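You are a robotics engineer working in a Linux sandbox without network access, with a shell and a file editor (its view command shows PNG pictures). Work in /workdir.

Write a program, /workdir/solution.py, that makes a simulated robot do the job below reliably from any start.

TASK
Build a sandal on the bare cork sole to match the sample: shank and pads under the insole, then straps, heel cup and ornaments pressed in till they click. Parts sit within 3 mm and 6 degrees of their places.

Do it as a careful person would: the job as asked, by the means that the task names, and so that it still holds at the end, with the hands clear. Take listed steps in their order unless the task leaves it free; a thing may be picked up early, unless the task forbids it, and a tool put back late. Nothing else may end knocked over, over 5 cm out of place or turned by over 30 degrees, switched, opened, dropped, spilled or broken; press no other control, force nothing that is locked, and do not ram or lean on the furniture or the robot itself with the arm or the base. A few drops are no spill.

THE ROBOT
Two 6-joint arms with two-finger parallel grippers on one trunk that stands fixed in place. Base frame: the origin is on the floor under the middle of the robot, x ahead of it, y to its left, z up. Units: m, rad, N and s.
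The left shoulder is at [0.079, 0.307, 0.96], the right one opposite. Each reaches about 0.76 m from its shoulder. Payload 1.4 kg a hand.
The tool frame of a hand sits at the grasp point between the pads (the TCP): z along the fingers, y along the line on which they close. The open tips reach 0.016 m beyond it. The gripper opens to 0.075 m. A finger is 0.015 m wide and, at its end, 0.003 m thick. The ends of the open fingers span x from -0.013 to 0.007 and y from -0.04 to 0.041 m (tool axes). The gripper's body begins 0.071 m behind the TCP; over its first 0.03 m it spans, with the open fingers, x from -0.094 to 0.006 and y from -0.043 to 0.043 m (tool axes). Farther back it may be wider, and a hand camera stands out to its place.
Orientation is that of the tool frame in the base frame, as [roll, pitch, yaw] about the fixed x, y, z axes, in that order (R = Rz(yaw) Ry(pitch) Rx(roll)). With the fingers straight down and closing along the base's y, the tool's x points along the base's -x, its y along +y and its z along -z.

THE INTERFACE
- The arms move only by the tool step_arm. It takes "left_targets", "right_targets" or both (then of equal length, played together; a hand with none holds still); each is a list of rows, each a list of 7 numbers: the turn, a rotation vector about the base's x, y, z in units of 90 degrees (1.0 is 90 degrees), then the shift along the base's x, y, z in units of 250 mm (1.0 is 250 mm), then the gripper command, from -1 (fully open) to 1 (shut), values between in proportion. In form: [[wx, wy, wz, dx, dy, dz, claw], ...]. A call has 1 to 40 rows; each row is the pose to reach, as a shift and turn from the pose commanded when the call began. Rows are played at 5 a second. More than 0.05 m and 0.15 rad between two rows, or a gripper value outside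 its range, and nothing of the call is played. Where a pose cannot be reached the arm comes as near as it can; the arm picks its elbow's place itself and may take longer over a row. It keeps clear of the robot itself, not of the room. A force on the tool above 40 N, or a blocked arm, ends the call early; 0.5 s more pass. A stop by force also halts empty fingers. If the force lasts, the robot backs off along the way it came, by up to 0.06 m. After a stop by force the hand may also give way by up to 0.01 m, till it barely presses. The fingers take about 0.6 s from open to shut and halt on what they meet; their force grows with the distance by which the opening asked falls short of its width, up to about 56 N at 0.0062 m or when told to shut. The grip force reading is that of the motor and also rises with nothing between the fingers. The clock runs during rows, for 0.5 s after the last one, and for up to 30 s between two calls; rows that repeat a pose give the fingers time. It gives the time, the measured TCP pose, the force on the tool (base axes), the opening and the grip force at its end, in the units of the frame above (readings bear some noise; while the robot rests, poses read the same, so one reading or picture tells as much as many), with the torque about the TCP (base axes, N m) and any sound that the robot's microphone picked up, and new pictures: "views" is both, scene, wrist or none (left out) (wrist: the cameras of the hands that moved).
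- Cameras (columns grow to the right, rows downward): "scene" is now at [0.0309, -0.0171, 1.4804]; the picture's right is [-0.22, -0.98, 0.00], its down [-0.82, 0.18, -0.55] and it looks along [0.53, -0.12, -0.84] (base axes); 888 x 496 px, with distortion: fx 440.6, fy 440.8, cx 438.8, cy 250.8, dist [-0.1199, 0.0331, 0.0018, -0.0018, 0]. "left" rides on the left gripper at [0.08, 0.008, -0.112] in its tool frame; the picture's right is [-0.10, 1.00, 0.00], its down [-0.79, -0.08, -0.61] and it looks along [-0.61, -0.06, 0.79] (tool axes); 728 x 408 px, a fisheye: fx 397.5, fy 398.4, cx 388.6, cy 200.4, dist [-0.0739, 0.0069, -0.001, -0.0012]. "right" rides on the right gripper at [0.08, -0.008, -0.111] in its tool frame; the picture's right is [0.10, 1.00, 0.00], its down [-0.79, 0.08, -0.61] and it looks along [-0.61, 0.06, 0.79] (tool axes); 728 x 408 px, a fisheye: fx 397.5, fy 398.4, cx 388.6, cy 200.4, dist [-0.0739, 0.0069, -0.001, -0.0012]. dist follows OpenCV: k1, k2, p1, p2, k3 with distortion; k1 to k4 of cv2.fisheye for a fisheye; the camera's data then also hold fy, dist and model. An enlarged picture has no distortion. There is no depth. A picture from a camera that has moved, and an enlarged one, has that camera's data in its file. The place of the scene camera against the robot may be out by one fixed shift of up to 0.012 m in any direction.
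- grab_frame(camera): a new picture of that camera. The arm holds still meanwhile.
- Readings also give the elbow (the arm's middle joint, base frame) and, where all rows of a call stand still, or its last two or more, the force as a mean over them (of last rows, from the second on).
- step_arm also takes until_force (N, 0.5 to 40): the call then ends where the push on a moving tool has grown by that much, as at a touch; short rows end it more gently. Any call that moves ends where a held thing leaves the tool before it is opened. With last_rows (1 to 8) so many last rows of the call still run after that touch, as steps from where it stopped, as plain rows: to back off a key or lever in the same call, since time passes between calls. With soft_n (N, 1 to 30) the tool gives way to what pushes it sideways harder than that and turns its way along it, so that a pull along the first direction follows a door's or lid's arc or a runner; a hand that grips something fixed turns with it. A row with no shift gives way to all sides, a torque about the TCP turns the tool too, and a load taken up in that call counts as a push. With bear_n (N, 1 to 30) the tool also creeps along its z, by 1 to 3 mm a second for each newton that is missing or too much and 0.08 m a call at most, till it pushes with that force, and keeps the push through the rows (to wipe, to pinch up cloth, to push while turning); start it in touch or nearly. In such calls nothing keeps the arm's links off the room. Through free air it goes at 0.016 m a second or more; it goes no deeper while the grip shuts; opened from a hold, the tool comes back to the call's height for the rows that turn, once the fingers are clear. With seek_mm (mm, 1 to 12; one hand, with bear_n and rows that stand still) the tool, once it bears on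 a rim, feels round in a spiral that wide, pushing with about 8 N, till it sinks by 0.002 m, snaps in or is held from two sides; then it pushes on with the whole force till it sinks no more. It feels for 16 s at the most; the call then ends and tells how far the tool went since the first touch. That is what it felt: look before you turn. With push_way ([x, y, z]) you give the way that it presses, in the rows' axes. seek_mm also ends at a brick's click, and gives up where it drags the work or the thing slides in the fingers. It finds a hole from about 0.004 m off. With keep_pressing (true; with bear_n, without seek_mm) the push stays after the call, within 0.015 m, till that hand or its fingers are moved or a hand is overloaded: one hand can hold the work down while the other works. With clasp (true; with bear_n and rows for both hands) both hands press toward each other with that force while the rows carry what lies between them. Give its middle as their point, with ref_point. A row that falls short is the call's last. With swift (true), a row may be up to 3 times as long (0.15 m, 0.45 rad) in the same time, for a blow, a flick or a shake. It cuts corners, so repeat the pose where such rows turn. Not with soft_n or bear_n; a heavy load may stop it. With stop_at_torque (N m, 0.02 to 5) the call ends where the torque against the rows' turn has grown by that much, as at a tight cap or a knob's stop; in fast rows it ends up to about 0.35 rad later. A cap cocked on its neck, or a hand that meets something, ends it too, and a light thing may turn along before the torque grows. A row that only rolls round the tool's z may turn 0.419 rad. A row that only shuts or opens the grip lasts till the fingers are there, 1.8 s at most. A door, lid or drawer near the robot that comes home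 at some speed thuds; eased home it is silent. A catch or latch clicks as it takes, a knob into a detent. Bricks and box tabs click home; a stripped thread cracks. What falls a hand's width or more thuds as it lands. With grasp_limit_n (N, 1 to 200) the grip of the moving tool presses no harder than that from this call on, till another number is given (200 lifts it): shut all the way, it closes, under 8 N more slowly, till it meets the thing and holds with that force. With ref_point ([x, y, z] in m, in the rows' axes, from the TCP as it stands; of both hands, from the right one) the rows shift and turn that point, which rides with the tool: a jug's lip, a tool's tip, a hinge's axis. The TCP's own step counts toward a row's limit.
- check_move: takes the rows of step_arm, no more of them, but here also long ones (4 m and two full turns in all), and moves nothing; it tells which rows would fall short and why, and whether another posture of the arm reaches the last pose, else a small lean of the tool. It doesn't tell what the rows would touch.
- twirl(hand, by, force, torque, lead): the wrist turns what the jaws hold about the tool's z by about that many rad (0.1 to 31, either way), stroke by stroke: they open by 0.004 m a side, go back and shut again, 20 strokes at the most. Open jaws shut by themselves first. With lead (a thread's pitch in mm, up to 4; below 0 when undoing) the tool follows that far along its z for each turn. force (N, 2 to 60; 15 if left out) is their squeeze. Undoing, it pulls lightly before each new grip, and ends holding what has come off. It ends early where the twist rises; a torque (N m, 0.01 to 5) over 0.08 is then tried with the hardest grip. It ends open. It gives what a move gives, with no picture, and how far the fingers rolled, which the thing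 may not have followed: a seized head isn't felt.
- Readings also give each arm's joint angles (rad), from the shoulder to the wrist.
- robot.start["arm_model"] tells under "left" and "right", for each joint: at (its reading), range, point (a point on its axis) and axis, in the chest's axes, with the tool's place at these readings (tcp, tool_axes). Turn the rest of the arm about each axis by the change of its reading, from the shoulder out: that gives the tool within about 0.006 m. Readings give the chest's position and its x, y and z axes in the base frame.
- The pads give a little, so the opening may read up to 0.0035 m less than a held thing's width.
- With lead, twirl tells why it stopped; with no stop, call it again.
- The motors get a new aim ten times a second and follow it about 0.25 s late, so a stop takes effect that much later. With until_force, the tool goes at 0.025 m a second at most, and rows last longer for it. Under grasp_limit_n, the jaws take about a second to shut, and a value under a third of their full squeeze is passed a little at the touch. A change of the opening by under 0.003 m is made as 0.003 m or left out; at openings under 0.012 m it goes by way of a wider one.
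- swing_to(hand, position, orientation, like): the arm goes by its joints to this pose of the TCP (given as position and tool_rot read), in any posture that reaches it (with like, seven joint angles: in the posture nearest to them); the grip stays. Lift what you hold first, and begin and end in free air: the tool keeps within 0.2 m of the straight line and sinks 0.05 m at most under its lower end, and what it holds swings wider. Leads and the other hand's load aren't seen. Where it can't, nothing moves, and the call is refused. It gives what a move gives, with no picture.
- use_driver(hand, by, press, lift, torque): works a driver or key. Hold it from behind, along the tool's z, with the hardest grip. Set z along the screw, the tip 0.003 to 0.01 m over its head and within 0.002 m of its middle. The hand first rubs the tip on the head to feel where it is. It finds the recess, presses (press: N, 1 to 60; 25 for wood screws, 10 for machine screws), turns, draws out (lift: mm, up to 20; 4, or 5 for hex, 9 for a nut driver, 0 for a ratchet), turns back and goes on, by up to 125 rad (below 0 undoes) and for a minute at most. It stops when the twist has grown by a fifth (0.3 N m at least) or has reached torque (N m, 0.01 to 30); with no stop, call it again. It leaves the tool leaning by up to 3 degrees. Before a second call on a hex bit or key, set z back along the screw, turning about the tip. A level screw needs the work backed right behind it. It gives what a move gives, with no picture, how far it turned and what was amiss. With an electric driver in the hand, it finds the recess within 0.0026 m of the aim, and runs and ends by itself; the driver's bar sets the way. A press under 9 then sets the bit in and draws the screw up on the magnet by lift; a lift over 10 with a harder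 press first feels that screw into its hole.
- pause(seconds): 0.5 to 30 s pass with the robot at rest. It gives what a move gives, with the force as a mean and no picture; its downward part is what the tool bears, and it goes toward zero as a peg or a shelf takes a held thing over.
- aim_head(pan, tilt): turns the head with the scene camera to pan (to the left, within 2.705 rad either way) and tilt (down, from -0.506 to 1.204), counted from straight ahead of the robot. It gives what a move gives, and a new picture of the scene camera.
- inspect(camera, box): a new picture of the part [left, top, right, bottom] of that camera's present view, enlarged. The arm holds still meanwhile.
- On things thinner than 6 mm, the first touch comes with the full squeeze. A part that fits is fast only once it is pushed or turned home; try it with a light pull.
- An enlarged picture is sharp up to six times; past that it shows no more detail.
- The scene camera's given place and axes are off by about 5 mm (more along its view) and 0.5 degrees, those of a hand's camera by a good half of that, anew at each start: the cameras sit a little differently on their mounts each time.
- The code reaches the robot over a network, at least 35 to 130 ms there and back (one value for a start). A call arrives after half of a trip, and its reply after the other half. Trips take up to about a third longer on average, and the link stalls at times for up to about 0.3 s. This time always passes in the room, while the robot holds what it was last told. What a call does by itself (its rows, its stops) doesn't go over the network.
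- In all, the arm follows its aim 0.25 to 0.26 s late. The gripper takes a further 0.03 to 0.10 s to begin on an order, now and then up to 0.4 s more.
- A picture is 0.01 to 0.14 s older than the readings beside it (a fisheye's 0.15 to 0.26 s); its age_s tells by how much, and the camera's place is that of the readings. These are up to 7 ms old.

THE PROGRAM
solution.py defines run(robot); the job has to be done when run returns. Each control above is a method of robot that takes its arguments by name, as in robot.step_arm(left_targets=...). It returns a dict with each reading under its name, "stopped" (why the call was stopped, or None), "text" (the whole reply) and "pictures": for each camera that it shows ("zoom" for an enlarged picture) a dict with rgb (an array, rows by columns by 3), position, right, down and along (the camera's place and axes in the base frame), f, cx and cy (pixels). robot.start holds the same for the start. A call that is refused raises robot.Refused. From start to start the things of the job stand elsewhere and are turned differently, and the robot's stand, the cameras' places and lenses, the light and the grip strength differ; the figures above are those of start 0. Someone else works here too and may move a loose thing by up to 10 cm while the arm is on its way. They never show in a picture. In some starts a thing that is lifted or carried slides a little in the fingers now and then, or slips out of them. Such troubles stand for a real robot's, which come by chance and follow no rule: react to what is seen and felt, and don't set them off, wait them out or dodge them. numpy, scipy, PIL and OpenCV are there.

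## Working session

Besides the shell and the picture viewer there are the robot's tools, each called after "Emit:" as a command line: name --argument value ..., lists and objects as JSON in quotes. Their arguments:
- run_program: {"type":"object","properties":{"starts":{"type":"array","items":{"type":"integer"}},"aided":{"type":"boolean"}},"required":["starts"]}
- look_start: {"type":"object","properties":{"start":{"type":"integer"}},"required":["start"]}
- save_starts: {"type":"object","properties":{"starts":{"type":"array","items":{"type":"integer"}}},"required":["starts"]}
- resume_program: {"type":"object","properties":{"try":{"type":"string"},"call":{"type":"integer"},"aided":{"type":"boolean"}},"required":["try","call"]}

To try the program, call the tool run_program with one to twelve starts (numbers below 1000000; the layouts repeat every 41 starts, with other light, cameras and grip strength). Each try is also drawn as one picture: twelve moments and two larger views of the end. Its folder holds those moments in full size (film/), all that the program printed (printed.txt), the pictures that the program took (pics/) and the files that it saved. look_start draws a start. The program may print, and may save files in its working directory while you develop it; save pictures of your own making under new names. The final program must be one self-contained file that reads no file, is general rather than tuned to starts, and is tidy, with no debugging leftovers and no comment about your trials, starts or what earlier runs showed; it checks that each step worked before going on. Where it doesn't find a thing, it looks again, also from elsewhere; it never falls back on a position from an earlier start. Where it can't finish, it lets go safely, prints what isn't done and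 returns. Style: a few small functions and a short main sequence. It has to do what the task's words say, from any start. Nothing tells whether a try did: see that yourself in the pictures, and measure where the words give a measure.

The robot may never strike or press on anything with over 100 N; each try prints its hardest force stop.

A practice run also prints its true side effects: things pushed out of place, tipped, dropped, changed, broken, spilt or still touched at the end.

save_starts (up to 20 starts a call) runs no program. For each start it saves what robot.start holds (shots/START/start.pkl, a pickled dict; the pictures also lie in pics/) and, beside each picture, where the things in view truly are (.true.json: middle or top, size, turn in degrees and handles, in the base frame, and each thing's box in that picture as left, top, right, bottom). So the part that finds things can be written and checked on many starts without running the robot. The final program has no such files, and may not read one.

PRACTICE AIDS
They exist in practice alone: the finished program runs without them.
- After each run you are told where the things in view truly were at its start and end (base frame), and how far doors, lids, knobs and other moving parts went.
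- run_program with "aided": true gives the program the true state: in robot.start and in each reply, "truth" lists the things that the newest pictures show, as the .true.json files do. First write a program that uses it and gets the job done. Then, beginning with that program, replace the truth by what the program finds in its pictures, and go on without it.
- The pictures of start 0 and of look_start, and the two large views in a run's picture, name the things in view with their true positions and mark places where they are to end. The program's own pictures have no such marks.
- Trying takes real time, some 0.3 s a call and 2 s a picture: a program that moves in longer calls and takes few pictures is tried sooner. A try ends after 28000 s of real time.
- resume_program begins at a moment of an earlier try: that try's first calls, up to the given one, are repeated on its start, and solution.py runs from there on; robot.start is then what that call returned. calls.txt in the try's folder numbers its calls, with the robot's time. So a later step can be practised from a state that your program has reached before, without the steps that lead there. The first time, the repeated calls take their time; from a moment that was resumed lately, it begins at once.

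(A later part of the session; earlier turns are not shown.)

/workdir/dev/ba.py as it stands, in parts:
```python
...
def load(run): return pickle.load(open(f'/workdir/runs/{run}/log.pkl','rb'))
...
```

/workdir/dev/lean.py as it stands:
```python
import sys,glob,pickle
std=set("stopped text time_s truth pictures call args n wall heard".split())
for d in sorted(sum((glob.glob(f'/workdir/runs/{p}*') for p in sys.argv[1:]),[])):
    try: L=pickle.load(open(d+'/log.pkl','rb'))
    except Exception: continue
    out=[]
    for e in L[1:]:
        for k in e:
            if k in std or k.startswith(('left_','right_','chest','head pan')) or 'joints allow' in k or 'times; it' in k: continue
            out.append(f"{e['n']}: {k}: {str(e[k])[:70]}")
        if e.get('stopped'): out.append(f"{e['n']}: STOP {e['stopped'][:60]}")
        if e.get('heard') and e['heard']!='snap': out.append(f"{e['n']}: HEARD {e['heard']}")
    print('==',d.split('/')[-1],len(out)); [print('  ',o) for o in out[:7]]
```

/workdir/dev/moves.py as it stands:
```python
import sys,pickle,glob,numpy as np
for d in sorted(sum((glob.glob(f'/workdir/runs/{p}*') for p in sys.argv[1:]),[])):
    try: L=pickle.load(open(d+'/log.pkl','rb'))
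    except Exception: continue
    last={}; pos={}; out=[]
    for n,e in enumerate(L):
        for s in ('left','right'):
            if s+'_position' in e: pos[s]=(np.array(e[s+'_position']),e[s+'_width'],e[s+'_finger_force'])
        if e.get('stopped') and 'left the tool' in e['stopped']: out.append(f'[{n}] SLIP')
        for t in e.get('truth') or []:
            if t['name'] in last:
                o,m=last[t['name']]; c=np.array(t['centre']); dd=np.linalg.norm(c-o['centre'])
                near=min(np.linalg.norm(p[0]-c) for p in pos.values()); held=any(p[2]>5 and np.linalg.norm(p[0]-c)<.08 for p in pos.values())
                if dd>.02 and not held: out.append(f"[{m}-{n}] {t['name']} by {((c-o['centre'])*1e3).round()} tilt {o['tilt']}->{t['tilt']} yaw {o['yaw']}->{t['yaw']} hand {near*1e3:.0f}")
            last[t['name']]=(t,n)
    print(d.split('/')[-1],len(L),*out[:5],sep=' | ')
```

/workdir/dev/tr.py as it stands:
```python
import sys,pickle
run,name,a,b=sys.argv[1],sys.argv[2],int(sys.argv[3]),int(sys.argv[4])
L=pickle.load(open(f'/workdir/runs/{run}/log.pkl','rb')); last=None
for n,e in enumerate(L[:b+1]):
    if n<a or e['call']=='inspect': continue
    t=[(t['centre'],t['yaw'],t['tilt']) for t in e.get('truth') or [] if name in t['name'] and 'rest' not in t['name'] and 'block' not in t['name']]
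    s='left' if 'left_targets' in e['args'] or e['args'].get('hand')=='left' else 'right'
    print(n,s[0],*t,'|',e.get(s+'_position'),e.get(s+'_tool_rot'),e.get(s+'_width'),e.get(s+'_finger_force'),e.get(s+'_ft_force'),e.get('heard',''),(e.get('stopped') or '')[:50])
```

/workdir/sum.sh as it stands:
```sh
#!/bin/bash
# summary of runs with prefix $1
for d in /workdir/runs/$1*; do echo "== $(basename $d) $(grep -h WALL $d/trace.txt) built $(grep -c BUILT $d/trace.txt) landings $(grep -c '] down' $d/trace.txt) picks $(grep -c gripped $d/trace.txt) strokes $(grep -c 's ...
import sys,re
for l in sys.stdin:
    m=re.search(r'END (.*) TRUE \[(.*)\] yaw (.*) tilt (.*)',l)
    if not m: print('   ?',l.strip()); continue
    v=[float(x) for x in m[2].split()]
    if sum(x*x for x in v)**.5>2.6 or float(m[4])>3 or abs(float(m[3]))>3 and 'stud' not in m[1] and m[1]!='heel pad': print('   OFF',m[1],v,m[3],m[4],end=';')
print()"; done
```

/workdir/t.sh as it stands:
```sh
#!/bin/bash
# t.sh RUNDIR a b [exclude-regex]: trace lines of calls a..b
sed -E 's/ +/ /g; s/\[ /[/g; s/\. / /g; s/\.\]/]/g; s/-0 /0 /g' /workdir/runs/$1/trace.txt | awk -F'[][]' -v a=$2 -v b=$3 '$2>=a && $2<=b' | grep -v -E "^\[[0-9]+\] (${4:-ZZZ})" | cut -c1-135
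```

Emit:
run_program --starts '[41,44,45,47,12,13,14,16]' --aided true

```text
start 41: the program ran to its end; ended at 1503 s after 726 calls; force stops 0; side effects: none; picture: runs/058_start41/film.png
truly, at the start (base frame, m): cork sole middle [0.569, -0.141, 0.757], turned -180.0 degrees; shoe shank middle [0.586, 0.181, 0.755], turned -157.0 degrees; heel pad middle [0.698, 0.248, 0.744], turned 167.0 degrees; forefoot pad middle [0.513, 0.262, 0.744], turned -31.0 degrees; leather insole middle [0.44, 0.148, 0.756], turned 174.0 degrees; heel cup middle [0.467, -0.15, 0.763], turned 0.0 degrees; toe strap middle [0.549, -0.358, 0.749], turned 146.0 degrees; wide strap middle [0.453, -0.045, 0.757], turned -147.0 degrees; instep strap middle [0.441, -0.559, 0.753], turned 77.0 degrees; small dome stud middle [0.449, -0.228, 0.747], turned 29.0 degrees; sandal buckle middle [0.673, -0.518, 0.762], turned 172.0 degrees; large dome stud middle [0.617, -0.432, 0.747], turned -72.0 degrees; insole rest middle [0.441, 0.15, 0.747], turned -96.0 degrees; shank block middle [0.586, 0.181, 0.746], turned -67.0 degrees
truly, at the end (base frame, m): cork sole middle [0.566, -0.143, 0.757], turned -179.0 degrees; heel pad middle [0.565, -0.053, 0.766], turned 135.0 degrees; leather insole middle [0.566, -0.143, 0.773], turned -179.0 degrees; heel cup middle [0.566, -0.043, 0.793], turned -179.0 degrees; toe strap middle [0.565, -0.217, 0.782], turned -179.0 degrees; wide strap middle [0.568, -0.173, 0.791], turned 1.0 degrees; instep strap middle [0.568, -0.121, 0.802], turned -180.0 degrees; small dome stud middle [0.565, -0.217, 0.803], turned 15.0 degrees; sandal buckle middle [0.727, -0.473, 0.744], turned -26.0 degrees; large dome stud middle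 [0.617, -0.432, 0.747], turned -72.0 degrees
insole: the insole cannot be lined up
buckle: it slipped out of the fingers
buckle: the buckle is not held as it should be
buckle: the buckle is not where it was
buckle: the buckle is not where it was
buckle: the buckle is not where it was
buckle: the buckle is not where it was
buckle: the buckle is not held as it should be
buckle: the buckle is not held as it should be
buckle: it slipped out of the fingers
buckle: the buckle is not where it was
Stopped: the buckle could not be fitted. Not fitted: buckle, large stud.

start 44: the program ran to its end; ended at 1134 s after 562 calls; force stops 0; side effects: none; picture: runs/058_start44/film.png
truly, at the start (base frame, m): cork sole middle [0.476, 0.166, 0.757], turned 178.0 degrees; shoe shank middle [0.53, 0.484, 0.755], turned -173.0 degrees; heel pad middle [0.478, 0.376, 0.744], turned -152.0 degrees; forefoot pad middle [0.651, 0.325, 0.744], turned 135.0 degrees; leather insole middle [0.33, 0.388, 0.756], turned 178.0 degrees; heel cup middle [0.504, -0.032, 0.763], turned 7.0 degrees; toe strap middle [0.355, 0.108, 0.749], turned 164.0 degrees; wide strap middle [0.356, 0.201, 0.757], turned -176.0 degrees; instep strap middle [0.398, -0.244, 0.753], turned -48.0 degrees; small dome stud middle [0.503, -0.273, 0.747], turned -101.0 degrees; sandal buckle middle [0.515, -0.116, 0.762], turned -171.0 degrees; large dome stud middle [0.333, -0.119, 0.747], turned -137.0 degrees; insole rest middle [0.331, 0.389, 0.747], turned -92.0 degrees; ornament stand middle [0.478, -0.121, 0.749], turned -81.0 degrees; finished sandal middle [0.603, 0.153, 0.795], turned 179.0 degrees; shank block middle [0.53, 0.484, 0.746], turned -83.0 degrees
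truly, at the end (base frame, m): cork sole middle [0.476, 0.167, 0.757], turned 177.0 degrees; shoe shank middle [0.478, 0.184, 0.768], turned -3.0 degrees; heel pad middle [0.48, 0.257, 0.766], turned 92.0 degrees; leather insole middle [0.477, 0.168, 0.775], turned 177.0 degrees; heel cup middle [0.481, 0.266, 0.793], turned 178.0 degrees; toe strap middle [0.47, 0.093, 0.782], turned 177.0 degrees; wide strap middle [0.476, 0.137, 0.791], turned 177.0 degrees; instep strap middle [0.479, 0.189, 0.802], turned 178.0 degrees; small dome stud middle [0.47, 0.093, 0.802], turned -47.0 degrees; sandal buckle middle [0.476, 0.137, 0.818], turned -2.0 degrees; large dome stud middle [0.479, 0.189, 0.842], turned -82.0 degrees; vacuum flask middle [0.4, -0.62, 1.086], turned 0.0 degrees; insole rest middle [0.331, 0.389, 0.747], turned -92.0 degrees; flask cup middle [0.4, -0.62, 1.192], turned 0.0 degrees
truly, parts that move: top tool chest drawer slides from 0 (shut) to 375 (open) mm: 0 at the start, 0 to 0 on the way, 0 at the end
instep strap: the instep strap is not where it was
heel cup: the heel cup is not held as it should be

start 45: the program ran to its end; ended at 1205 s after 618 calls; force stops 0; side effects: none; picture: runs/058_start45/film.png
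truly, at the start (base frame, m): cork sole middle [0.468, 0.121, 0.757], turned -179.0 degrees; shoe shank middle [0.535, 0.368, 0.755], turned -179.0 degrees; heel pad middle [0.629, 0.344, 0.744], turned 153.0 degrees; forefoot pad middle [0.362, 0.176, 0.744], turned -10.0 degrees; leather insole middle [0.36, 0.393, 0.756], turned 176.0 degrees; heel cup middle [0.5, -0.072, 0.763], turned -67.0 degrees; toe strap middle [0.367, -0.145, 0.749], turned 89.0 degrees; wide strap middle [0.342, 0.011, 0.757], turned 39.0 degrees; instep strap middle [0.647, -0.28, 0.753], turned -4.0 degrees; small dome stud middle [0.418, -0.058, 0.747], turned -82.0 degrees; sandal buckle middle [0.548, -0.251, 0.762], turned -157.0 degrees; large dome stud middle [0.4, -0.24, 0.747], turned 87.0 degrees; insole rest middle [0.361, 0.394, 0.747], turned -94.0 degrees; finished sandal middle [0.59, 0.118, 0.795], turned -179.0 degrees; shank block middle [0.535, 0.368, 0.746], turned -89.0 degrees; ornament stand middle [0.513, -0.265, 0.749], turned -67.0 degrees
truly, at the end (base frame, m): cork sole middle [0.467, 0.121, 0.757], turned -179.0 degrees; shoe shank middle [0.468, 0.138, 0.768], turned -179.0 degrees; forefoot pad middle [0.468, 0.068, 0.766], turned 0.0 degrees; leather insole middle [0.467, 0.121, 0.773], turned -179.0 degrees; heel cup middle [0.466, 0.221, 0.793], turned -179.0 degrees; toe strap middle [0.466, 0.047, 0.782], turned -179.0 degrees; wide strap middle [0.469, 0.091, 0.791], turned -179.0 degrees; instep strap middle [0.469, 0.143, 0.802], turned -179.0 degrees; small dome stud middle [0.466, 0.047, 0.802], turned -48.0 degrees; sandal buckle middle [0.469, 0.091, 0.818], turned 1.0 degrees; large dome stud middle [0.469, 0.143, 0.842], turned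 148.0 degrees; insole rest middle [0.361, 0.394, 0.747], turned -94.0 degrees; vacuum flask middle [0.4, -0.67, 1.086], turned 0.0 degrees; flask cup middle [0.4, -0.67, 1.192], turned 0.0 degrees
toe strap: the toe strap is not where it was
toe strap: the toe strap is not where it was
toe strap: the toe strap is not where it was

start 47: the program ran to its end; ended at 1011 s after 536 calls; force stops 0; side effects: none; picture: runs/058_start47/film.png
truly, at the start (base frame, m): cork sole middle [0.48, 0.275, 0.757], turned -178.0 degrees; shoe shank middle [0.511, 0.541, 0.755], turned -153.0 degrees; heel pad middle [0.357, 0.368, 0.744], turned 175.0 degrees; forefoot pad middle [0.373, 0.425, 0.744], turned -1.0 degrees; leather insole middle [0.364, 0.585, 0.756], turned -173.0 degrees; heel cup middle [0.381, 0.234, 0.763], turned 89.0 degrees; toe strap middle [0.554, -0.221, 0.749], turned -86.0 degrees; wide strap middle [0.559, 0.023, 0.757], turned -83.0 degrees; instep strap middle [0.317, -0.178, 0.753], turned -97.0 degrees; small dome stud middle [0.532, -0.15, 0.747], turned 81.0 degrees; sandal buckle middle [0.455, 0.003, 0.762], turned 178.0 degrees; large dome stud middle [0.391, -0.146, 0.747], turned -155.0 degrees; ornament stand middle [0.417, 0.004, 0.749], turned -92.0 degrees; finished sandal middle [0.614, 0.287, 0.795], turned 174.0 degrees; sample sign middle [0.64, 0.045, 0.765], turned -90.0 degrees; insole rest middle [0.364, 0.586, 0.747], turned -83.0 degrees
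truly, at the end (base frame, m): cork sole middle [0.479, 0.276, 0.757], turned -178.0 degrees; shoe shank middle [0.48, 0.293, 0.768], turned -178.0 degrees; heel pad middle [0.477, 0.366, 0.766], turned -176.0 degrees; forefoot pad middle [0.48, 0.223, 0.766], turned 2.0 degrees; leather insole middle [0.479, 0.277, 0.773], turned -178.0 degrees; heel cup middle [0.476, 0.376, 0.793], turned -178.0 degrees; toe strap middle [0.479, 0.202, 0.782], turned 2.0 degrees; wide strap middle [0.481, 0.247, 0.791], turned 2.0 degrees; instep strap middle [0.48, 0.298, 0.802], turned -178.0 degrees; small dome stud middle [0.479, 0.202, 0.802], turned 128.0 degrees; sandal buckle middle [0.481, 0.247, 0.818], turned -178.0 degrees; large dome stud middle [0.48, 0.298, 0.842], turned -95.0 degrees; vacuum flask middle [0.4, -0.52, 1.086], turned 0.0 degrees; flask cup middle [0.4, -0.52, 1.192], turned 0.0 degrees; mug middle [0.36, -0.68, 1.007], turned 150.0 degrees; insole rest middle [0.364, 0.586, 0.747], turned -83.0 degrees

start 12: the program ran to its end; ended at 1051 s after 572 calls; force stops 0; side effects: none; picture: runs/058_start12/film.png
truly, at the start (base frame, m): cork sole middle [0.417, -0.076, 0.757], turned 50.0 degrees; shoe shank middle [0.574, 0.149, 0.755], turned 155.0 degrees; heel pad middle [0.606, 0.349, 0.744], turned 2.0 degrees; forefoot pad middle [0.434, 0.102, 0.744], turned -134.0 degrees; leather insole middle [0.34, 0.25, 0.756], turned 179.0 degrees; heel cup middle [0.551, -0.277, 0.763], turned 136.0 degrees; toe strap middle [0.344, -0.244, 0.749], turned 180.0 degrees; wide strap middle [0.39, -0.515, 0.757], turned -101.0 degrees; instep strap middle [0.372, -0.386, 0.753], turned -105.0 degrees; large dome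 stud middle [0.492, -0.467, 0.747], turned -83.0 degrees; insole rest middle [0.34, 0.251, 0.747], turned -91.0 degrees; ornament stand middle [0.535, -0.375, 0.749], turned -90.0 degrees; sample sign middle [0.64, -0.255, 0.765], turned -90.0 degrees; shank block middle [0.574, 0.149, 0.746], turned -115.0 degrees; finished sandal middle [0.62, -0.047, 0.795], turned -179.0 degrees
truly, at the end (base frame, m): cork sole middle [0.415, -0.078, 0.757], turned 50.0 degrees; heel pad middle [0.483, -0.137, 0.766], turned 166.0 degrees; forefoot pad middle [0.374, -0.042, 0.766], turned -131.0 degrees; leather insole middle [0.415, -0.079, 0.773], turned 50.0 degrees; heel cup middle [0.49, -0.143, 0.793], turned 49.0 degrees; toe strap middle [0.36, -0.028, 0.782], turned 49.0 degrees; wide strap middle [0.391, -0.06, 0.791], turned 50.0 degrees; instep strap middle [0.431, -0.094, 0.802], turned 49.0 degrees; small dome stud middle [0.36, -0.028, 0.802], turned 122.0 degrees; sandal buckle middle [0.391, -0.06, 0.818], turned -130.0 degrees; large dome stud middle [0.431, -0.094, 0.842], turned 61.0 degrees; insole rest middle [0.341, 0.251, 0.747], turned -91.0 degrees
shank: the shank is not held as it should be

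start 13: the program ran to its end; ended at 701 s after 316 calls; force stops 0; side effects: none; picture: runs/058_start13/film.png
truly, at the start (base frame, m): cork sole middle [0.45, 0.01, 0.757], turned -180.0 degrees; shoe shank middle [0.412, 0.35, 0.755], turned 168.0 degrees; heel pad middle [0.517, 0.468, 0.744], turned 97.0 degrees; forefoot pad middle [0.382, 0.458, 0.744], turned 74.0 degrees; leather insole middle [0.292, 0.415, 0.756], turned -177.0 degrees; heel cup middle [0.449, -0.325, 0.763], turned -26.0 degrees; toe strap middle [0.244, -0.272, 0.749], turned -128.0 degrees; wide strap middle [0.308, -0.05, 0.757], turned -153.0 degrees; instep strap middle [0.346, -0.315, 0.753], turned -78.0 degrees; small dome stud middle [0.237, -0.201, 0.747], turned -56.0 degrees; sandal buckle middle [0.545, -0.224, 0.762], turned 176.0 degrees; large dome stud middle [0.307, -0.169, 0.747], turned -120.0 degrees; ornament stand middle [0.508, -0.222, 0.749], turned -94.0 degrees; finished sandal middle [0.576, 0.125, 0.795], turned -179.0 degrees; shank block middle [0.412, 0.35, 0.746], turned -102.0 degrees; sample sign middle [0.59, -0.105, 0.765], turned -90.0 degrees
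truly, at the end (base frame, m): cork sole middle [0.472, 0.104, 0.757], turned -180.0 degrees; shoe shank middle [0.41, 0.333, 0.754], turned 166.0 degrees; heel pad middle [0.517, 0.468, 0.744], turned 97.0 degrees; forefoot pad middle [0.382, 0.458, 0.744], turned 74.0 degrees; leather insole middle [0.292, 0.415, 0.756], turned -177.0 degrees; heel cup middle [0.449, -0.325, 0.763], turned -26.0 degrees; toe strap middle [0.244, -0.272, 0.749], turned -128.0 degrees; wide strap middle [0.308, -0.05, 0.757], turned -153.0 degrees; instep strap middle [0.346, -0.315, 0.753], turned -78.0 degrees; small dome stud middle [0.237, -0.201, 0.747], turned -56.0 degrees; sandal buckle middle [0.545, -0.224, 0.762], turned 176.0 degrees; large dome stud middle [0.307, -0.169, 0.747], turned -120.0 degrees; insole rest middle [0.292, 0.416, 0.747], turned -87.0 degrees; vacuum flask middle [0.35, -0.67, 1.086], turned 0.0 degrees; shank block middle [0.415, 0.351, 0.746], turned -102.0 degrees
shank: the sole is not where it was
shank: the sole is not where it was
shank: the shank is not where it was
shank: the sole is not where it was
shank: the hand does not get to the shank
shank: the shank is not where it was
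shank: the sole is not where it was
shank: the sole is not where it was
shank: the sole is not where it was
shank: the sole is not where it was
Stopped: the shank could not be fitted. Not fitted: shank, heel pad, forefoot pad, insole, toe strap, wide strap, instep strap, heel cup, small stud, buckle, large stud.

start 14: the program ran to its end; ended at 963 s after 510 calls; force stops 0; side effects: none; picture: runs/058_start14/film.png
truly, at the start (base frame, m): cork sole middle [0.384, 0.025, 0.757], turned 178.0 degrees; shoe shank middle [0.407, 0.232, 0.755], turned 160.0 degrees; heel pad middle [0.513, 0.374, 0.744], turned 117.0 degrees; forefoot pad middle [0.433, 0.357, 0.744], turned 49.0 degrees; leather insole middle [0.283, 0.297, 0.756], turned -179.0 degrees; heel cup middle [0.368, -0.199, 0.763], turned 23.0 degrees; toe strap middle [0.264, -0.159, 0.749], turned -50.0 degrees; wide strap middle [0.367, -0.347, 0.757], turned 73.0 degrees; instep strap middle [0.275, -0.325, 0.753], turned 2.0 degrees; small dome stud middle [0.281, -0.078, 0.747], turned -65.0 degrees; sandal buckle middle [0.536, -0.352, 0.762], turned 163.0 degrees; large dome stud middle [0.278, -0.396, 0.747], turned -177.0 degrees; insole rest middle [0.283, 0.298, 0.747], turned -89.0 degrees; shank block middle [0.407, 0.232, 0.746], turned -110.0 degrees; finished sandal middle [0.548, 0.008, 0.795], turned 180.0 degrees; sample sign middle [0.59, -0.205, 0.765], turned -90.0 degrees
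truly, at the end (base frame, m): cork sole middle [0.384, 0.025, 0.757], turned 178.0 degrees; shoe shank middle [0.386, 0.042, 0.768], turned -2.0 degrees; heel pad middle [0.388, 0.115, 0.766], turned 37.0 degrees; forefoot pad middle [0.382, -0.028, 0.766], turned -1.0 degrees; leather insole middle [0.384, 0.024, 0.773], turned 178.0 degrees; heel cup middle [0.388, 0.125, 0.793], turned 178.0 degrees; toe strap middle [0.38, -0.049, 0.782], turned -2.0 degrees; wide strap middle [0.385, -0.005, 0.791], turned -2.0 degrees; instep strap middle [0.387, 0.047, 0.802], turned 178.0 degrees; small dome stud middle [0.38, -0.049, 0.803], turned -173.0 degrees; sandal buckle middle [0.385, -0.005, 0.818], turned 178.0 degrees; large dome stud middle [0.387, 0.047, 0.843], turned 46.0 degrees; insole rest middle [0.283, 0.298, 0.747], turned -89.0 degrees; vacuum flask middle [0.35, -0.77, 1.086], turned 0.0 degrees; shank block middle [0.407, 0.232, 0.746], turned -110.0 degrees

start 16: the program ran to its end; ended at 1041 s after 543 calls; force stops 0; side effects: none; picture: runs/058_start16/film.png
truly, at the start (base frame, m): cork sole middle [0.35, 0.057, 0.757], turned 176.0 degrees; shoe shank middle [0.482, 0.245, 0.755], turned -163.0 degrees; heel pad middle [0.194, 0.158, 0.744], turned -179.0 degrees; forefoot pad middle [0.434, 0.426, 0.744], turned -85.0 degrees; leather insole middle [0.259, 0.328, 0.756], turned -171.0 degrees; heel cup middle [0.36, -0.152, 0.763], turned 23.0 degrees; toe strap middle [0.232, 0.035, 0.749], turned 139.0 degrees; wide strap middle [0.266, -0.393, 0.757], turned -81.0 degrees; instep strap middle [0.195, -0.344, 0.753], turned -84.0 degrees; small dome stud middle [0.496, -0.129, 0.747], turned -62.0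 degrees; sandal buckle middle [0.386, -0.236, 0.762], turned -175.0 degrees; large dome stud middle [0.357, -0.331, 0.747], turned -62.0 degrees; insole rest middle [0.26, 0.329, 0.747], turned -81.0 degrees; shank block middle [0.482, 0.245, 0.746], turned -73.0 degrees; ornament stand middle [0.348, -0.239, 0.749], turned -85.0 degrees; vacuum flask middle [0.3, -0.72, 1.086], turned 0.0 degrees
truly, at the end (base frame, m): cork sole middle [0.349, 0.056, 0.757], turned 175.0 degrees; shoe shank middle [0.352, 0.073, 0.768], turned 174.0 degrees; heel pad middle [0.359, 0.146, 0.766], turned 119.0 degrees; forefoot pad middle [0.344, 0.003, 0.766], turned 175.0 degrees; leather insole middle [0.349, 0.056, 0.773], turned 175.0 degrees; heel cup middle [0.36, 0.156, 0.793], turned 174.0 degrees; toe strap middle [0.34, -0.017, 0.782], turned 175.0 degrees; wide strap middle [0.348, 0.026, 0.791], turned -5.0 degrees; instep strap middle [0.353, 0.078, 0.802], turned 175.0 degrees; small dome stud middle [0.34, -0.017, 0.802], turned -49.0 degrees; sandal buckle middle [0.348, 0.026, 0.818], turned 174.0 degrees; large dome stud middle [0.353, 0.078, 0.842], turned 172.0 degrees; insole rest middle [0.26, 0.329, 0.747], turned -81.0 degrees; ornament stand middle [0.348, -0.239, 0.749], turned -85.0 degrees
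```

```bash
cd /workdir; ./sum.sh 058 0 | cut -c1-160 | grep -v '^$'; python3 dev/moves.py 058 | cut -c1-400; python3 dev/lean.py 058 | grep -v "so far" | cut -c1-150 | head; grep -h "END insole" runs/058*/trace.txt; ./t.sh 058_start44 150 215 'sole|hold|at grasp' | head -40
```

```text
== 058_start12 [572] WALL 1063 MB 469 built 11 landings 14 picks 18 strokes 3
== 058_start13 [316] WALL 615 MB 396 built 0 landings 0 picks 7 strokes 0
   OFF shank [-63.6, 211.8, -14.1] -14.0 15;   OFF heel pad [44.4, 273.5, -22.6] -83.0 0;   OFF forefoot pad [-89.6, 408.1, -22.6] 74.0 0;   OFF insole [-180.0,
== 058_start14 [510] WALL 1011 MB 467 built 11 landings 12 picks 17 strokes 1
== 058_start16 [543] WALL 1047 MB 466 built 11 landings 15 picks 18 strokes 0
== 058_start41 [726] WALL 1355 MB 514 built 9 landings 12 picks 22 strokes 1
   OFF buckle [158.9, -299.9, -72.9] -27.0 0;   OFF large stud [49.4, -311.1, -94.6] -73.0 0;
== 058_start44 [562] WALL 1133 MB 470 built 11 landings 13 picks 18 strokes 1
== 058_start45 [618] WALL 1194 MB 500 built 11 landings 11 picks 20 strokes 0
== 058_start47 [536] WALL 1019 MB 460 built 11 landings 11 picks 18 strokes 1
058_start12 | 573
058_start13 | 317 | [25-26] cork sole by [22. 94.  0.] tilt 0->0 yaw -180.0->-180.0 hand 140
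058_start14 | 511
058_start16 | 544
058_start41 | 727 | [576] SLIP | [575-576] sandal buckle by [ 50.  45. -39.] tilt 5->0 yaw 172.0->-59.0 hand 157 | [700] SLIP
058_start44 | 563
058_start45 | 619 | [167-168] toe strap by [-7. 75.  0.] tilt 90->90 yaw 89.0->85.0 hand 77 | [220-221] toe strap by [ 14.  18. -13.] tilt 6->90 yaw 140.0->139.0 hand 59
058_start47 | 537
== 058_start12 0
== 058_start13 0
== 058_start14 2
   442: HEARD pop
   505: HEARD pop
== 058_start16 1
   98: left hand out of reach, approached as far as the arm can: row 2 (row 2: the arm would meet the robot's body; short by 0.006 m an
== 058_start41 158
   525: stopped in row 5 (right hand): the arm was blocked; the commanded pose is now the measured one
   525: STOP stopped in row 5 (right hand): the arm was blocked; the comm
[572] END insole TRUE [ 0.  -1.  -0.1] yaw 0.0 tilt 0
[316] END insole TRUE [-180.   311.   -17.1] yaw 3.0 tilt 0
[510] END insole TRUE [-0.  -1.  -0.1] yaw 0.0 tilt 0
[543] END insole TRUE [-0.   0.  -0.1] yaw 0.0 tilt 0
[726] END insole TRUE [-0.   0.  -0.1] yaw 0.0 tilt 0
[562] END insole TRUE [1.  1.  1.9] yaw 0.0 tilt 2
[618] END insole TRUE [-0.   0.  -0.1] yaw 0.0 tilt 0
[536] END insole TRUE [-0.   1.  -0.1] yaw 0.0 tilt 0
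[151] gripped forefoot pad 28.299999999999997 29.999999999969997 16.4
[155] aim [-1.2 1.1 -12.8 0.4 -0.8 0.5] miss 3.7 tilt 1.5 TRUE [1.2 -0.9 13.4] yaw -1.0 tilt 2
[157] aim [-2.2 0.2 -5.3 0 0.6 0.4] miss 0.8 tilt 0.1 TRUE [2.2 0.1 5.4] yaw -1.0 tilt 1
[159] aim [-1.5 2.4 -5.4 0.3 0.7 0.5] miss 1.7 tilt 0.5 TRUE [1.2 -1.9 5.4] yaw 0.0 tilt 1
[161] aim [-1.2 0.3 -5.4 -0.4 0.7 0 ] miss 1.1 tilt 0.6 TRUE [1.2 0.1 5.4] yaw 0.0 tilt 1
[163] aim [-2.4 0.9 -5.4 -0.4 0.9 0.1] miss 0.4 tilt 0.7 TRUE [2.2 0.1 5.4] yaw 0.0 tilt 1
[165] down [-0.3 0.4 -2.5 0.8 0 -0.1] TRUE [0.2 1.1 -2.6] yaw 0.0 tilt 2
[169] home 0.82989403234802
[169] part forefoot pad l q 0.83 n 425 [-0.9 0.4 1.1 0.4 0.1 1.2]
[169] unseated 0.8696104368741467
[169] BUILT forefoot pad TRUE [-0.8 1.1 -0.6] yaw 0.0 tilt 0
[169] CHECKPOINT forefoot pad t 320.7 wall 319
[171] insole l q 0.98 n 481 [7.1 5.9 0.9 -0.3 0 -2.1]
[173] insole l q 0.96 n 483 [0.6 0.2 -1.2 0.5 0.1 -0.1]
[176] felt insole [1.1 0.5 -1 ] [-0.3, -0.4, 3.5]
[180] gripped insole 62.9 64.49660418069843 16.6
[184] aim [-2.4 -2 -11.5 0.2 0.2 0.3] miss 4.1 tilt 1.3 TRUE [3 2 17] yaw -1.0 tilt 1
[186] aim [-2.3 1.3 -4.9 0 1.6 0 ] miss 1.0 tilt 1.0 TRUE [3 0 10] yaw 0.0 tilt 1
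[188] aim [-0.1 0.7 -5.3 0 0.5 0.1] miss 2.2 tilt 0.4 TRUE [1 0 10] yaw 0.0 tilt 0
[190] aim [-2.8 0.4 -5.4 -0.3 0.8 -0.1] miss 0.9 tilt 0.5 TRUE [3 1 11] yaw 0.0 tilt 1
[192] down [0.4 0.1 -0.4 0.5 0.2 0.1] TRUE [1 1 5] yaw 0.0 tilt 0
[196] part insole l q 0.98 n 489 [0.5 0.1 3.6 0.1 0 0.1]
[196] unseated 1.712602881459892
[196] BUILT insole TRUE [1 1 2.9] yaw 0.0 tilt 0
[196] CHECKPOINT insole t 367.4 wall 365
[199] toe strap l q 0.94 n 345 [-4.3 1.3 -0.1 -0.1 0 -1.7]
[199] wide strap l q 0.91 n 345 [-0.4 1.2 0.1 -0.5 0.1 -1.9]
[199] heel cup l q 0.71 n 248 [-7.2 -4.2 0.6 -0.6 0.5 -1.1]
[201] toe strap l q 0.96 n 335 [0.2 -0.9 0.9 -0.1 -0.1 -0.9]
[203] gripped toe strap 2.4 5.282962144684704 29.9
[208] put down [1.9 -0.4 0.3 3.6 -0.1 -4 ]
[213] toe strap l q 1.00 n 372 [0.5 -1.9 0.3 0.2 0.5 0.5]
[215] toe strap l q 0.98 n 368 [-0.2 0 1.1 0 0.2 0.1]
```

```bash
cd /workdir && ./t.sh 058_start14 436 446 'sole|hold|carrier'; python3 dev/tr.py 058_start14 'small dome' 436 445 | cut -c1-170;  python3 dev/tr.py 058_start14 'large dome' 499 508 | cut -c1-170; python3 - <<'E'
import pickle,glob,collections
c=collections.Counter()
for d in sorted(glob.glob('/workdir/runs/05[2-8]*/log.pkl')):
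    L=pickle.load(open(d,'rb'))
    for e in L:
        if e.get('heard') and e['heard']!='snap': c[e['heard']]+=1; print(d[14:25],e['n'],e['heard'],end='; ')
print(c)
E
grep -h -A2 "part insole" runs/05[578]*/trace.txt | grep -v '^--' | sed -E 's/ +/ /g' | cut -c1-80 | paste - - - | cut -c1-190
```

```text
[437] down [0.4 0 -4.9 -0.4 -0.1 0.3] TRUE [1 0.1 -4.2] yaw 9.0 tilt 2
[439] pressed 12 [0.8 -0.3 -0.9 -0.5 -0.2 0.3] [-0.9, 0.8, 11.2] 0 TRUE [1 0.1 1.4] yaw 9.0 tilt 2
[440] pressed 19 [0.4 -0.5 -2.2 -0.6 -0.1 0.3] [-1.7, -1.3, 18.0] 1 TRUE [1 0.1 0.4] yaw 9.0 tilt 2
[444] BUILT small stud TRUE [1 0.1 1.4] yaw 9.0 tilt 0
[444] CHECKPOINT small stud t 817.6 wall 827
[446] buckle r q 0.77 n 332 [-0.2 2.8 -4.1 0.1 0.7 1.9]
[446] stand r q 0.97 n 320 [-0.3 -1.8 -1.5 -0.6 0.3 -0.7]
436 r ([0.38, -0.049, 0.803], -173.0, 2) | [0.3823, -0.0452, 0.8173] [3.126, 0.042, 3.086] 0.0126 27.6 [1.1, 1.0, 3.6]  
438 r ([0.38, -0.049, 0.803], -173.0, 2) | [0.3822, -0.0452, 0.8172] [3.126, 0.042, 3.086] 0.0124 56.4 [0.4, 0.2, 3.5]  
439 r ([0.38, -0.049, 0.803], -173.0, 2) | [0.3827, -0.0457, 0.8157] [3.127, 0.043, 3.086] 0.0124 57.3 [-0.9, 0.8, 11.2]  
440 r ([0.38, -0.049, 0.802], -173.0, 2) | [0.3823, -0.046, 0.8144] [3.129, 0.042, 3.086] 0.0124 57.0 [-1.7, -1.3, 18.0] snap 
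441 r ([0.38, -0.049, 0.802], -173.0, 2) | [0.3825, -0.0455, 0.8165] [3.123, 0.042, 3.085] 0.0124 56.6 [-1.2, -0.8, 2.5]  
442 r ([0.38, -0.049, 0.803], -173.0, 2) | [0.3823, -0.0452, 0.8181] [3.124, 0.042, 3.086] 0.0124 57.1 [0.3, 0.4, 0.4] pop 
443 r ([0.38, -0.049, 0.803], -173.0, 0) | [0.3837, -0.0441, 0.8178] [3.117, 0.045, 3.084] 0.0244 0.0 [0.1, 0.6, -0.1]  
444 r ([0.38, -0.049, 0.803], -173.0, 0) | [0.3831, -0.0454, 0.8395] [3.122, 0.04, 3.086] 0.0244 0.0 [2.1, 1.3, 0.5]  
445 r ([0.38, -0.049, 0.803], -173.0, 0) | [0.5086, -0.3449, 0.8694] [3.124, 0.368, 2.774] 0.0604 0.1 [0.1, -0.3, 0.1]  
499 r ([0.387, 0.047, 0.844], 46.0, 2) | [0.3864, 0.05, 0.8628] [-3.126, -0.152, -0.321] 0.0206 27.2 [-1.1, 0.1, 0.0]  
500 r ([0.386, 0.047, 0.843], 46.0, 1) | [0.3856, 0.0496, 0.8605] [-3.128, -0.135, -0.319] 0.0206 28.1 [-0.2, -2.0, 1.9]  
502 r ([0.387, 0.047, 0.843], 46.0, 1) | [0.3861, 0.0494, 0.8606] [-3.128, -0.135, -0.319] 0.0204 44.0 [-0.6, -0.3, 2.0]  
503 r ([0.387, 0.047, 0.843], 46.0, 1) | [0.3849, 0.0494, 0.8584] [-3.13, -0.129, -0.318] 0.0204 44.4 [0.5, 0.1, 10.5]  
504 r ([0.387, 0.047, 0.842], 46.0, 1) | [0.3838, 0.0497, 0.8564] [-3.129, -0.124, -0.316] 0.0204 44.8 [0.2, -0.6, 20.0] snap 
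505 r ([0.387, 0.047, 0.842], 46.0, 1) | [0.3862, 0.0505, 0.8602] [-3.12, -0.138, -0.318] 0.0204 44.7 [-0.5, -0.5, 4.7] pop 
506 r ([0.387, 0.047, 0.843], 46.0, 1) | [0.3866, 0.0503, 0.8617] [-3.121, -0.14, -0.319] 0.0204 44.0 [0.8, 1.7, 1.5]  
507 r ([0.387, 0.047, 0.843], 46.0, 0) | [0.3865, 0.0503, 0.8617] [-3.121, -0.14, -0.319] 0.0324 0.1 [0.5, 1.1, -0.1]  
508 r ([0.387, 0.047, 0.843], 46.0, 0) | [0.384, 0.0508, 0.8847] [-3.124, -0.14, -0.314] 0.0324 0.1 [-0.5, 0.8, 0.3]  
052_start0/ 225 thud; 052_start10 267 thud; 052_start7/ 271 thud, thud; 052_start8/ 140 thud; 057_start10 588 pop; 057_start11 486 pop; 057_start4/ 676 thud, thud; 058_start14 442 pop; 058_start14 505 pop; 058_start41 558 pop; 058_start44 293 pop; Counter({'pop': 6, 'thud': 3, 'thud, thud': 2})
[218] part insole r q 0.88 n 456 [-0.6 0. 0.3 0. 0.2 -0.2]	[218] unseated 0.9849459690419906	[218] BUILT insole TRUE [-0. 0. -0.1] yaw 0.0 tilt 0
[222] part insole l q 0.96 n 466 [ 0.2 1.2 0.9 -0.2 -0.6 -0. ]	[222] unseated 0.646821396917043	[222] BUILT insole TRUE [-0. 0. -0.1] yaw 0.0 tilt 0
[248] part insole l q 0.97 n 475 [ 0.3 -0.2 2.4 -0.8 -1. -0.2]	[248] unseated 2.909226873846171	[252] stroke 0.8 [ 0. 1.4 -0.6]
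[258] part insole l q 0.98 n 352 [ 0.2 0.4 0.9 -0.1 0.2 -0.1]	[258] unseated 0.4283148018602816	[258] BUILT insole TRUE [-0. -1. -0.1] yaw 0.0 tilt 0
[274] part insole l q 0.96 n 457 [ 0.3 1.1 0.5 0. -0.2 -0.1]	[274] unseated 0.46962555104087594	[274] BUILT insole TRUE [ 1. 0. -0.1] yaw 0.0 tilt 0
[192] part insole l q 0.95 n 440 [-0.4 0.1 1.1 -0.1 -0.6 -0. ]	[192] unseated 0.6036871952392961	[192] BUILT insole TRUE [-0. 0. -0.1] yaw 0.0 tilt 0
[230] part insole r q 0.96 n 452 [0.1 0.3 0. 0.1 0.2 0.2]	[230] unseated 0.5417221004336851	[230] BUILT insole TRUE [-0. 1. -0.1] yaw 0.0 tilt 0
[192] part insole l q 0.96 n 461 [ 0.8 0.4 2.4 -0.8 -1.5 0.2]	[192] unseated 3.3013462187096763	[197] stroke 0.8 [-2.6 2.3 -3.2]
[201] part insole l q 0.95 n 380 [ 0.7 0.6 2.4 -0.9 -1.6 0.2]	[201] unseated 3.3372381671449087	[206] stroke 0.8 [-1.1 2.2 -2.2]
[213] part insole l q 0.95 n 377 [ 0.2 0.8 0.7 -0. -0.4 0. ]	[213] unseated 0.37513097774203363	[213] BUILT insole TRUE [ 1. -1. -0.1] yaw 0.0 tilt 0
[206] part insole l q 0.94 n 460 [ 0.8 -0.8 3.9 -0.2 -0.3 -0.5]	[206] unseated 3.760573793772212	[210] stroke 0.8 [ 1.4 1.9 -0.5]
[217] part insole l q 0.94 n 365 [ 0. 0.1 2.7 -0.7 -0.5 -0.4]	[217] unseated 2.971789553847164	[221] stroke 0.8 [ 0.7 1.7 -0.6]
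[227] part insole l q 0.96 n 366 [-0.1 1. 1. 0. -0.4 -0.2]	[227] unseated 0.6040204464196093	[227] BUILT insole TRUE [-0. 0. -0.1] yaw 0.0 tilt 0
[214] part insole l q 0.94 n 457 [ 0.6 0.6 2.2 -0.7 -1.2 0. ]	[214] unseated 2.805795333625424	[219] stroke 0.8 [-3. 3.1 -4.3]
[223] part insole l q 0.97 n 395 [ 0.3 0.7 0.6 0. -0.4 -0.1]	[223] unseated 0.4342288147251508	[223] BUILT insole TRUE [-0. -1. -0.1] yaw 0.0 tilt 0
[170] part insole l q 0.95 n 472 [ 0. -0.2 2.4 -0.7 -1. -0. ]	[170] unseated 2.7918591401153	[174] stroke 0.8 [ 0.5 1.5 -0.7]
[180] part insole l q 0.95 n 355 [-0.1 0.4 0.8 -0.2 0.6 0. ]	[180] unseated 0.7743178477026568	[180] BUILT insole TRUE [-0. -1. -0.1] yaw 0.0 tilt 0
[211] part insole l q 0.91 n 466 [ 2.3 -1. 2.9 -0.8 -3.7 0.3]	[211] unseated 6.389673836874225	[216] stroke 0.8 [-1.2 -0.2 -0.8]
[223] part insole l q 0.96 n 410 [-0.6 0.4 0.2 -0.1 -0.2 0.2]	[223] unseated 1.1117572397361255	[223] BUILT insole TRUE [-0. -1. -0.1] yaw 0.0 tilt 0
[261] part insole l q 0.96 n 466 [ 0.5 0.8 0.5 -0.1 -0.5 -0. ]	[261] unseated 0.815785205139501	[261] BUILT insole TRUE [ 1. 0. -0.1] yaw 0.0 tilt 0
[166] part insole l q 0.97 n 440 [-0.3 -0.1 1. -0. -0.4 0.1]	[166] unseated 0.489133164797714	[166] BUILT insole TRUE [-0. 0. -0.1] yaw 0.0 tilt 0
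[255] part insole l q 0.96 n 463 [-0.1 -0.3 0.3 -0.1 0.2 0.4]	[255] unseated 1.088365875735205	[255] BUILT insole TRUE [ 0. -1. -0.1] yaw 0.0 tilt 0
[161] part insole l q 0.97 n 480 [ 0. -0.4 2.4 -0.8 -1.2 -0. ]	[161] unseated 3.0576416493409564	[165] stroke 0.8 [ 0.7 1.6 -0.4]
[172] part insole l q 0.97 n 358 [ 0. 0.2 0.8 -0. -0.1 -0.1]	[172] unseated 0.39226964188125596	[172] BUILT insole TRUE [-0. -1. -0.1] yaw 0.0 tilt 0
[192] part insole l q 0.97 n 467 [-0.2 0.8 0.8 -0. -0.2 -0.1]	[192] unseated 0.5060096233207173	[192] BUILT insole TRUE [-0. -1. -0.1] yaw -1.0 tilt 0
[300] part insole r q 0.94 n 471 [ 0.7 -0.9 1.7 -0.6 -0.8 0.4]	[300] unseated 2.280803750191202	[306] stroke 0.8 [-3.2 -1.7 -3.6]
[311] part insole r q 0.95 n 446 [ 0.4 -1.3 1.7 -0.6 -0.2 0.4]	[311] unseated 1.7834995543598742	[311] BUILT insole TRUE [ 1. -1. 1.9] yaw 1.0 tilt 1
[196] part insole l q 0.98 n 489 [ 0.5 0.1 3.6 0.1 -0. 0.1]	[196] unseated 1.712602881459892	[196] BUILT insole TRUE [1. 1. 2.9] yaw 0.0 tilt 0
[162] part insole l q 0.97 n 475 [-0.5 0.4 0.3 -0.1 -0.2 0. ]	[162] unseated 0.6388022868963704	[162] BUILT insole TRUE [-1. -1. -0.1] yaw 0.0 tilt 0
[158] part insole l q 0.94 n 472 [-0. 0.5 3.6 0. -0. 0.2]	[158] unseated 1.8556145884333295	[162] stroke 0.8 [-0.1 -0.6 -0.1]
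[168] part insole l q 0.93 n 360 [ 0.3 0.2 2.2 -0. -0.8 0.1]	[168] unseated 1.3761031251233005	[168] BUILT insole TRUE [-0. 0. 1.9] yaw 1.0 tilt 3
```

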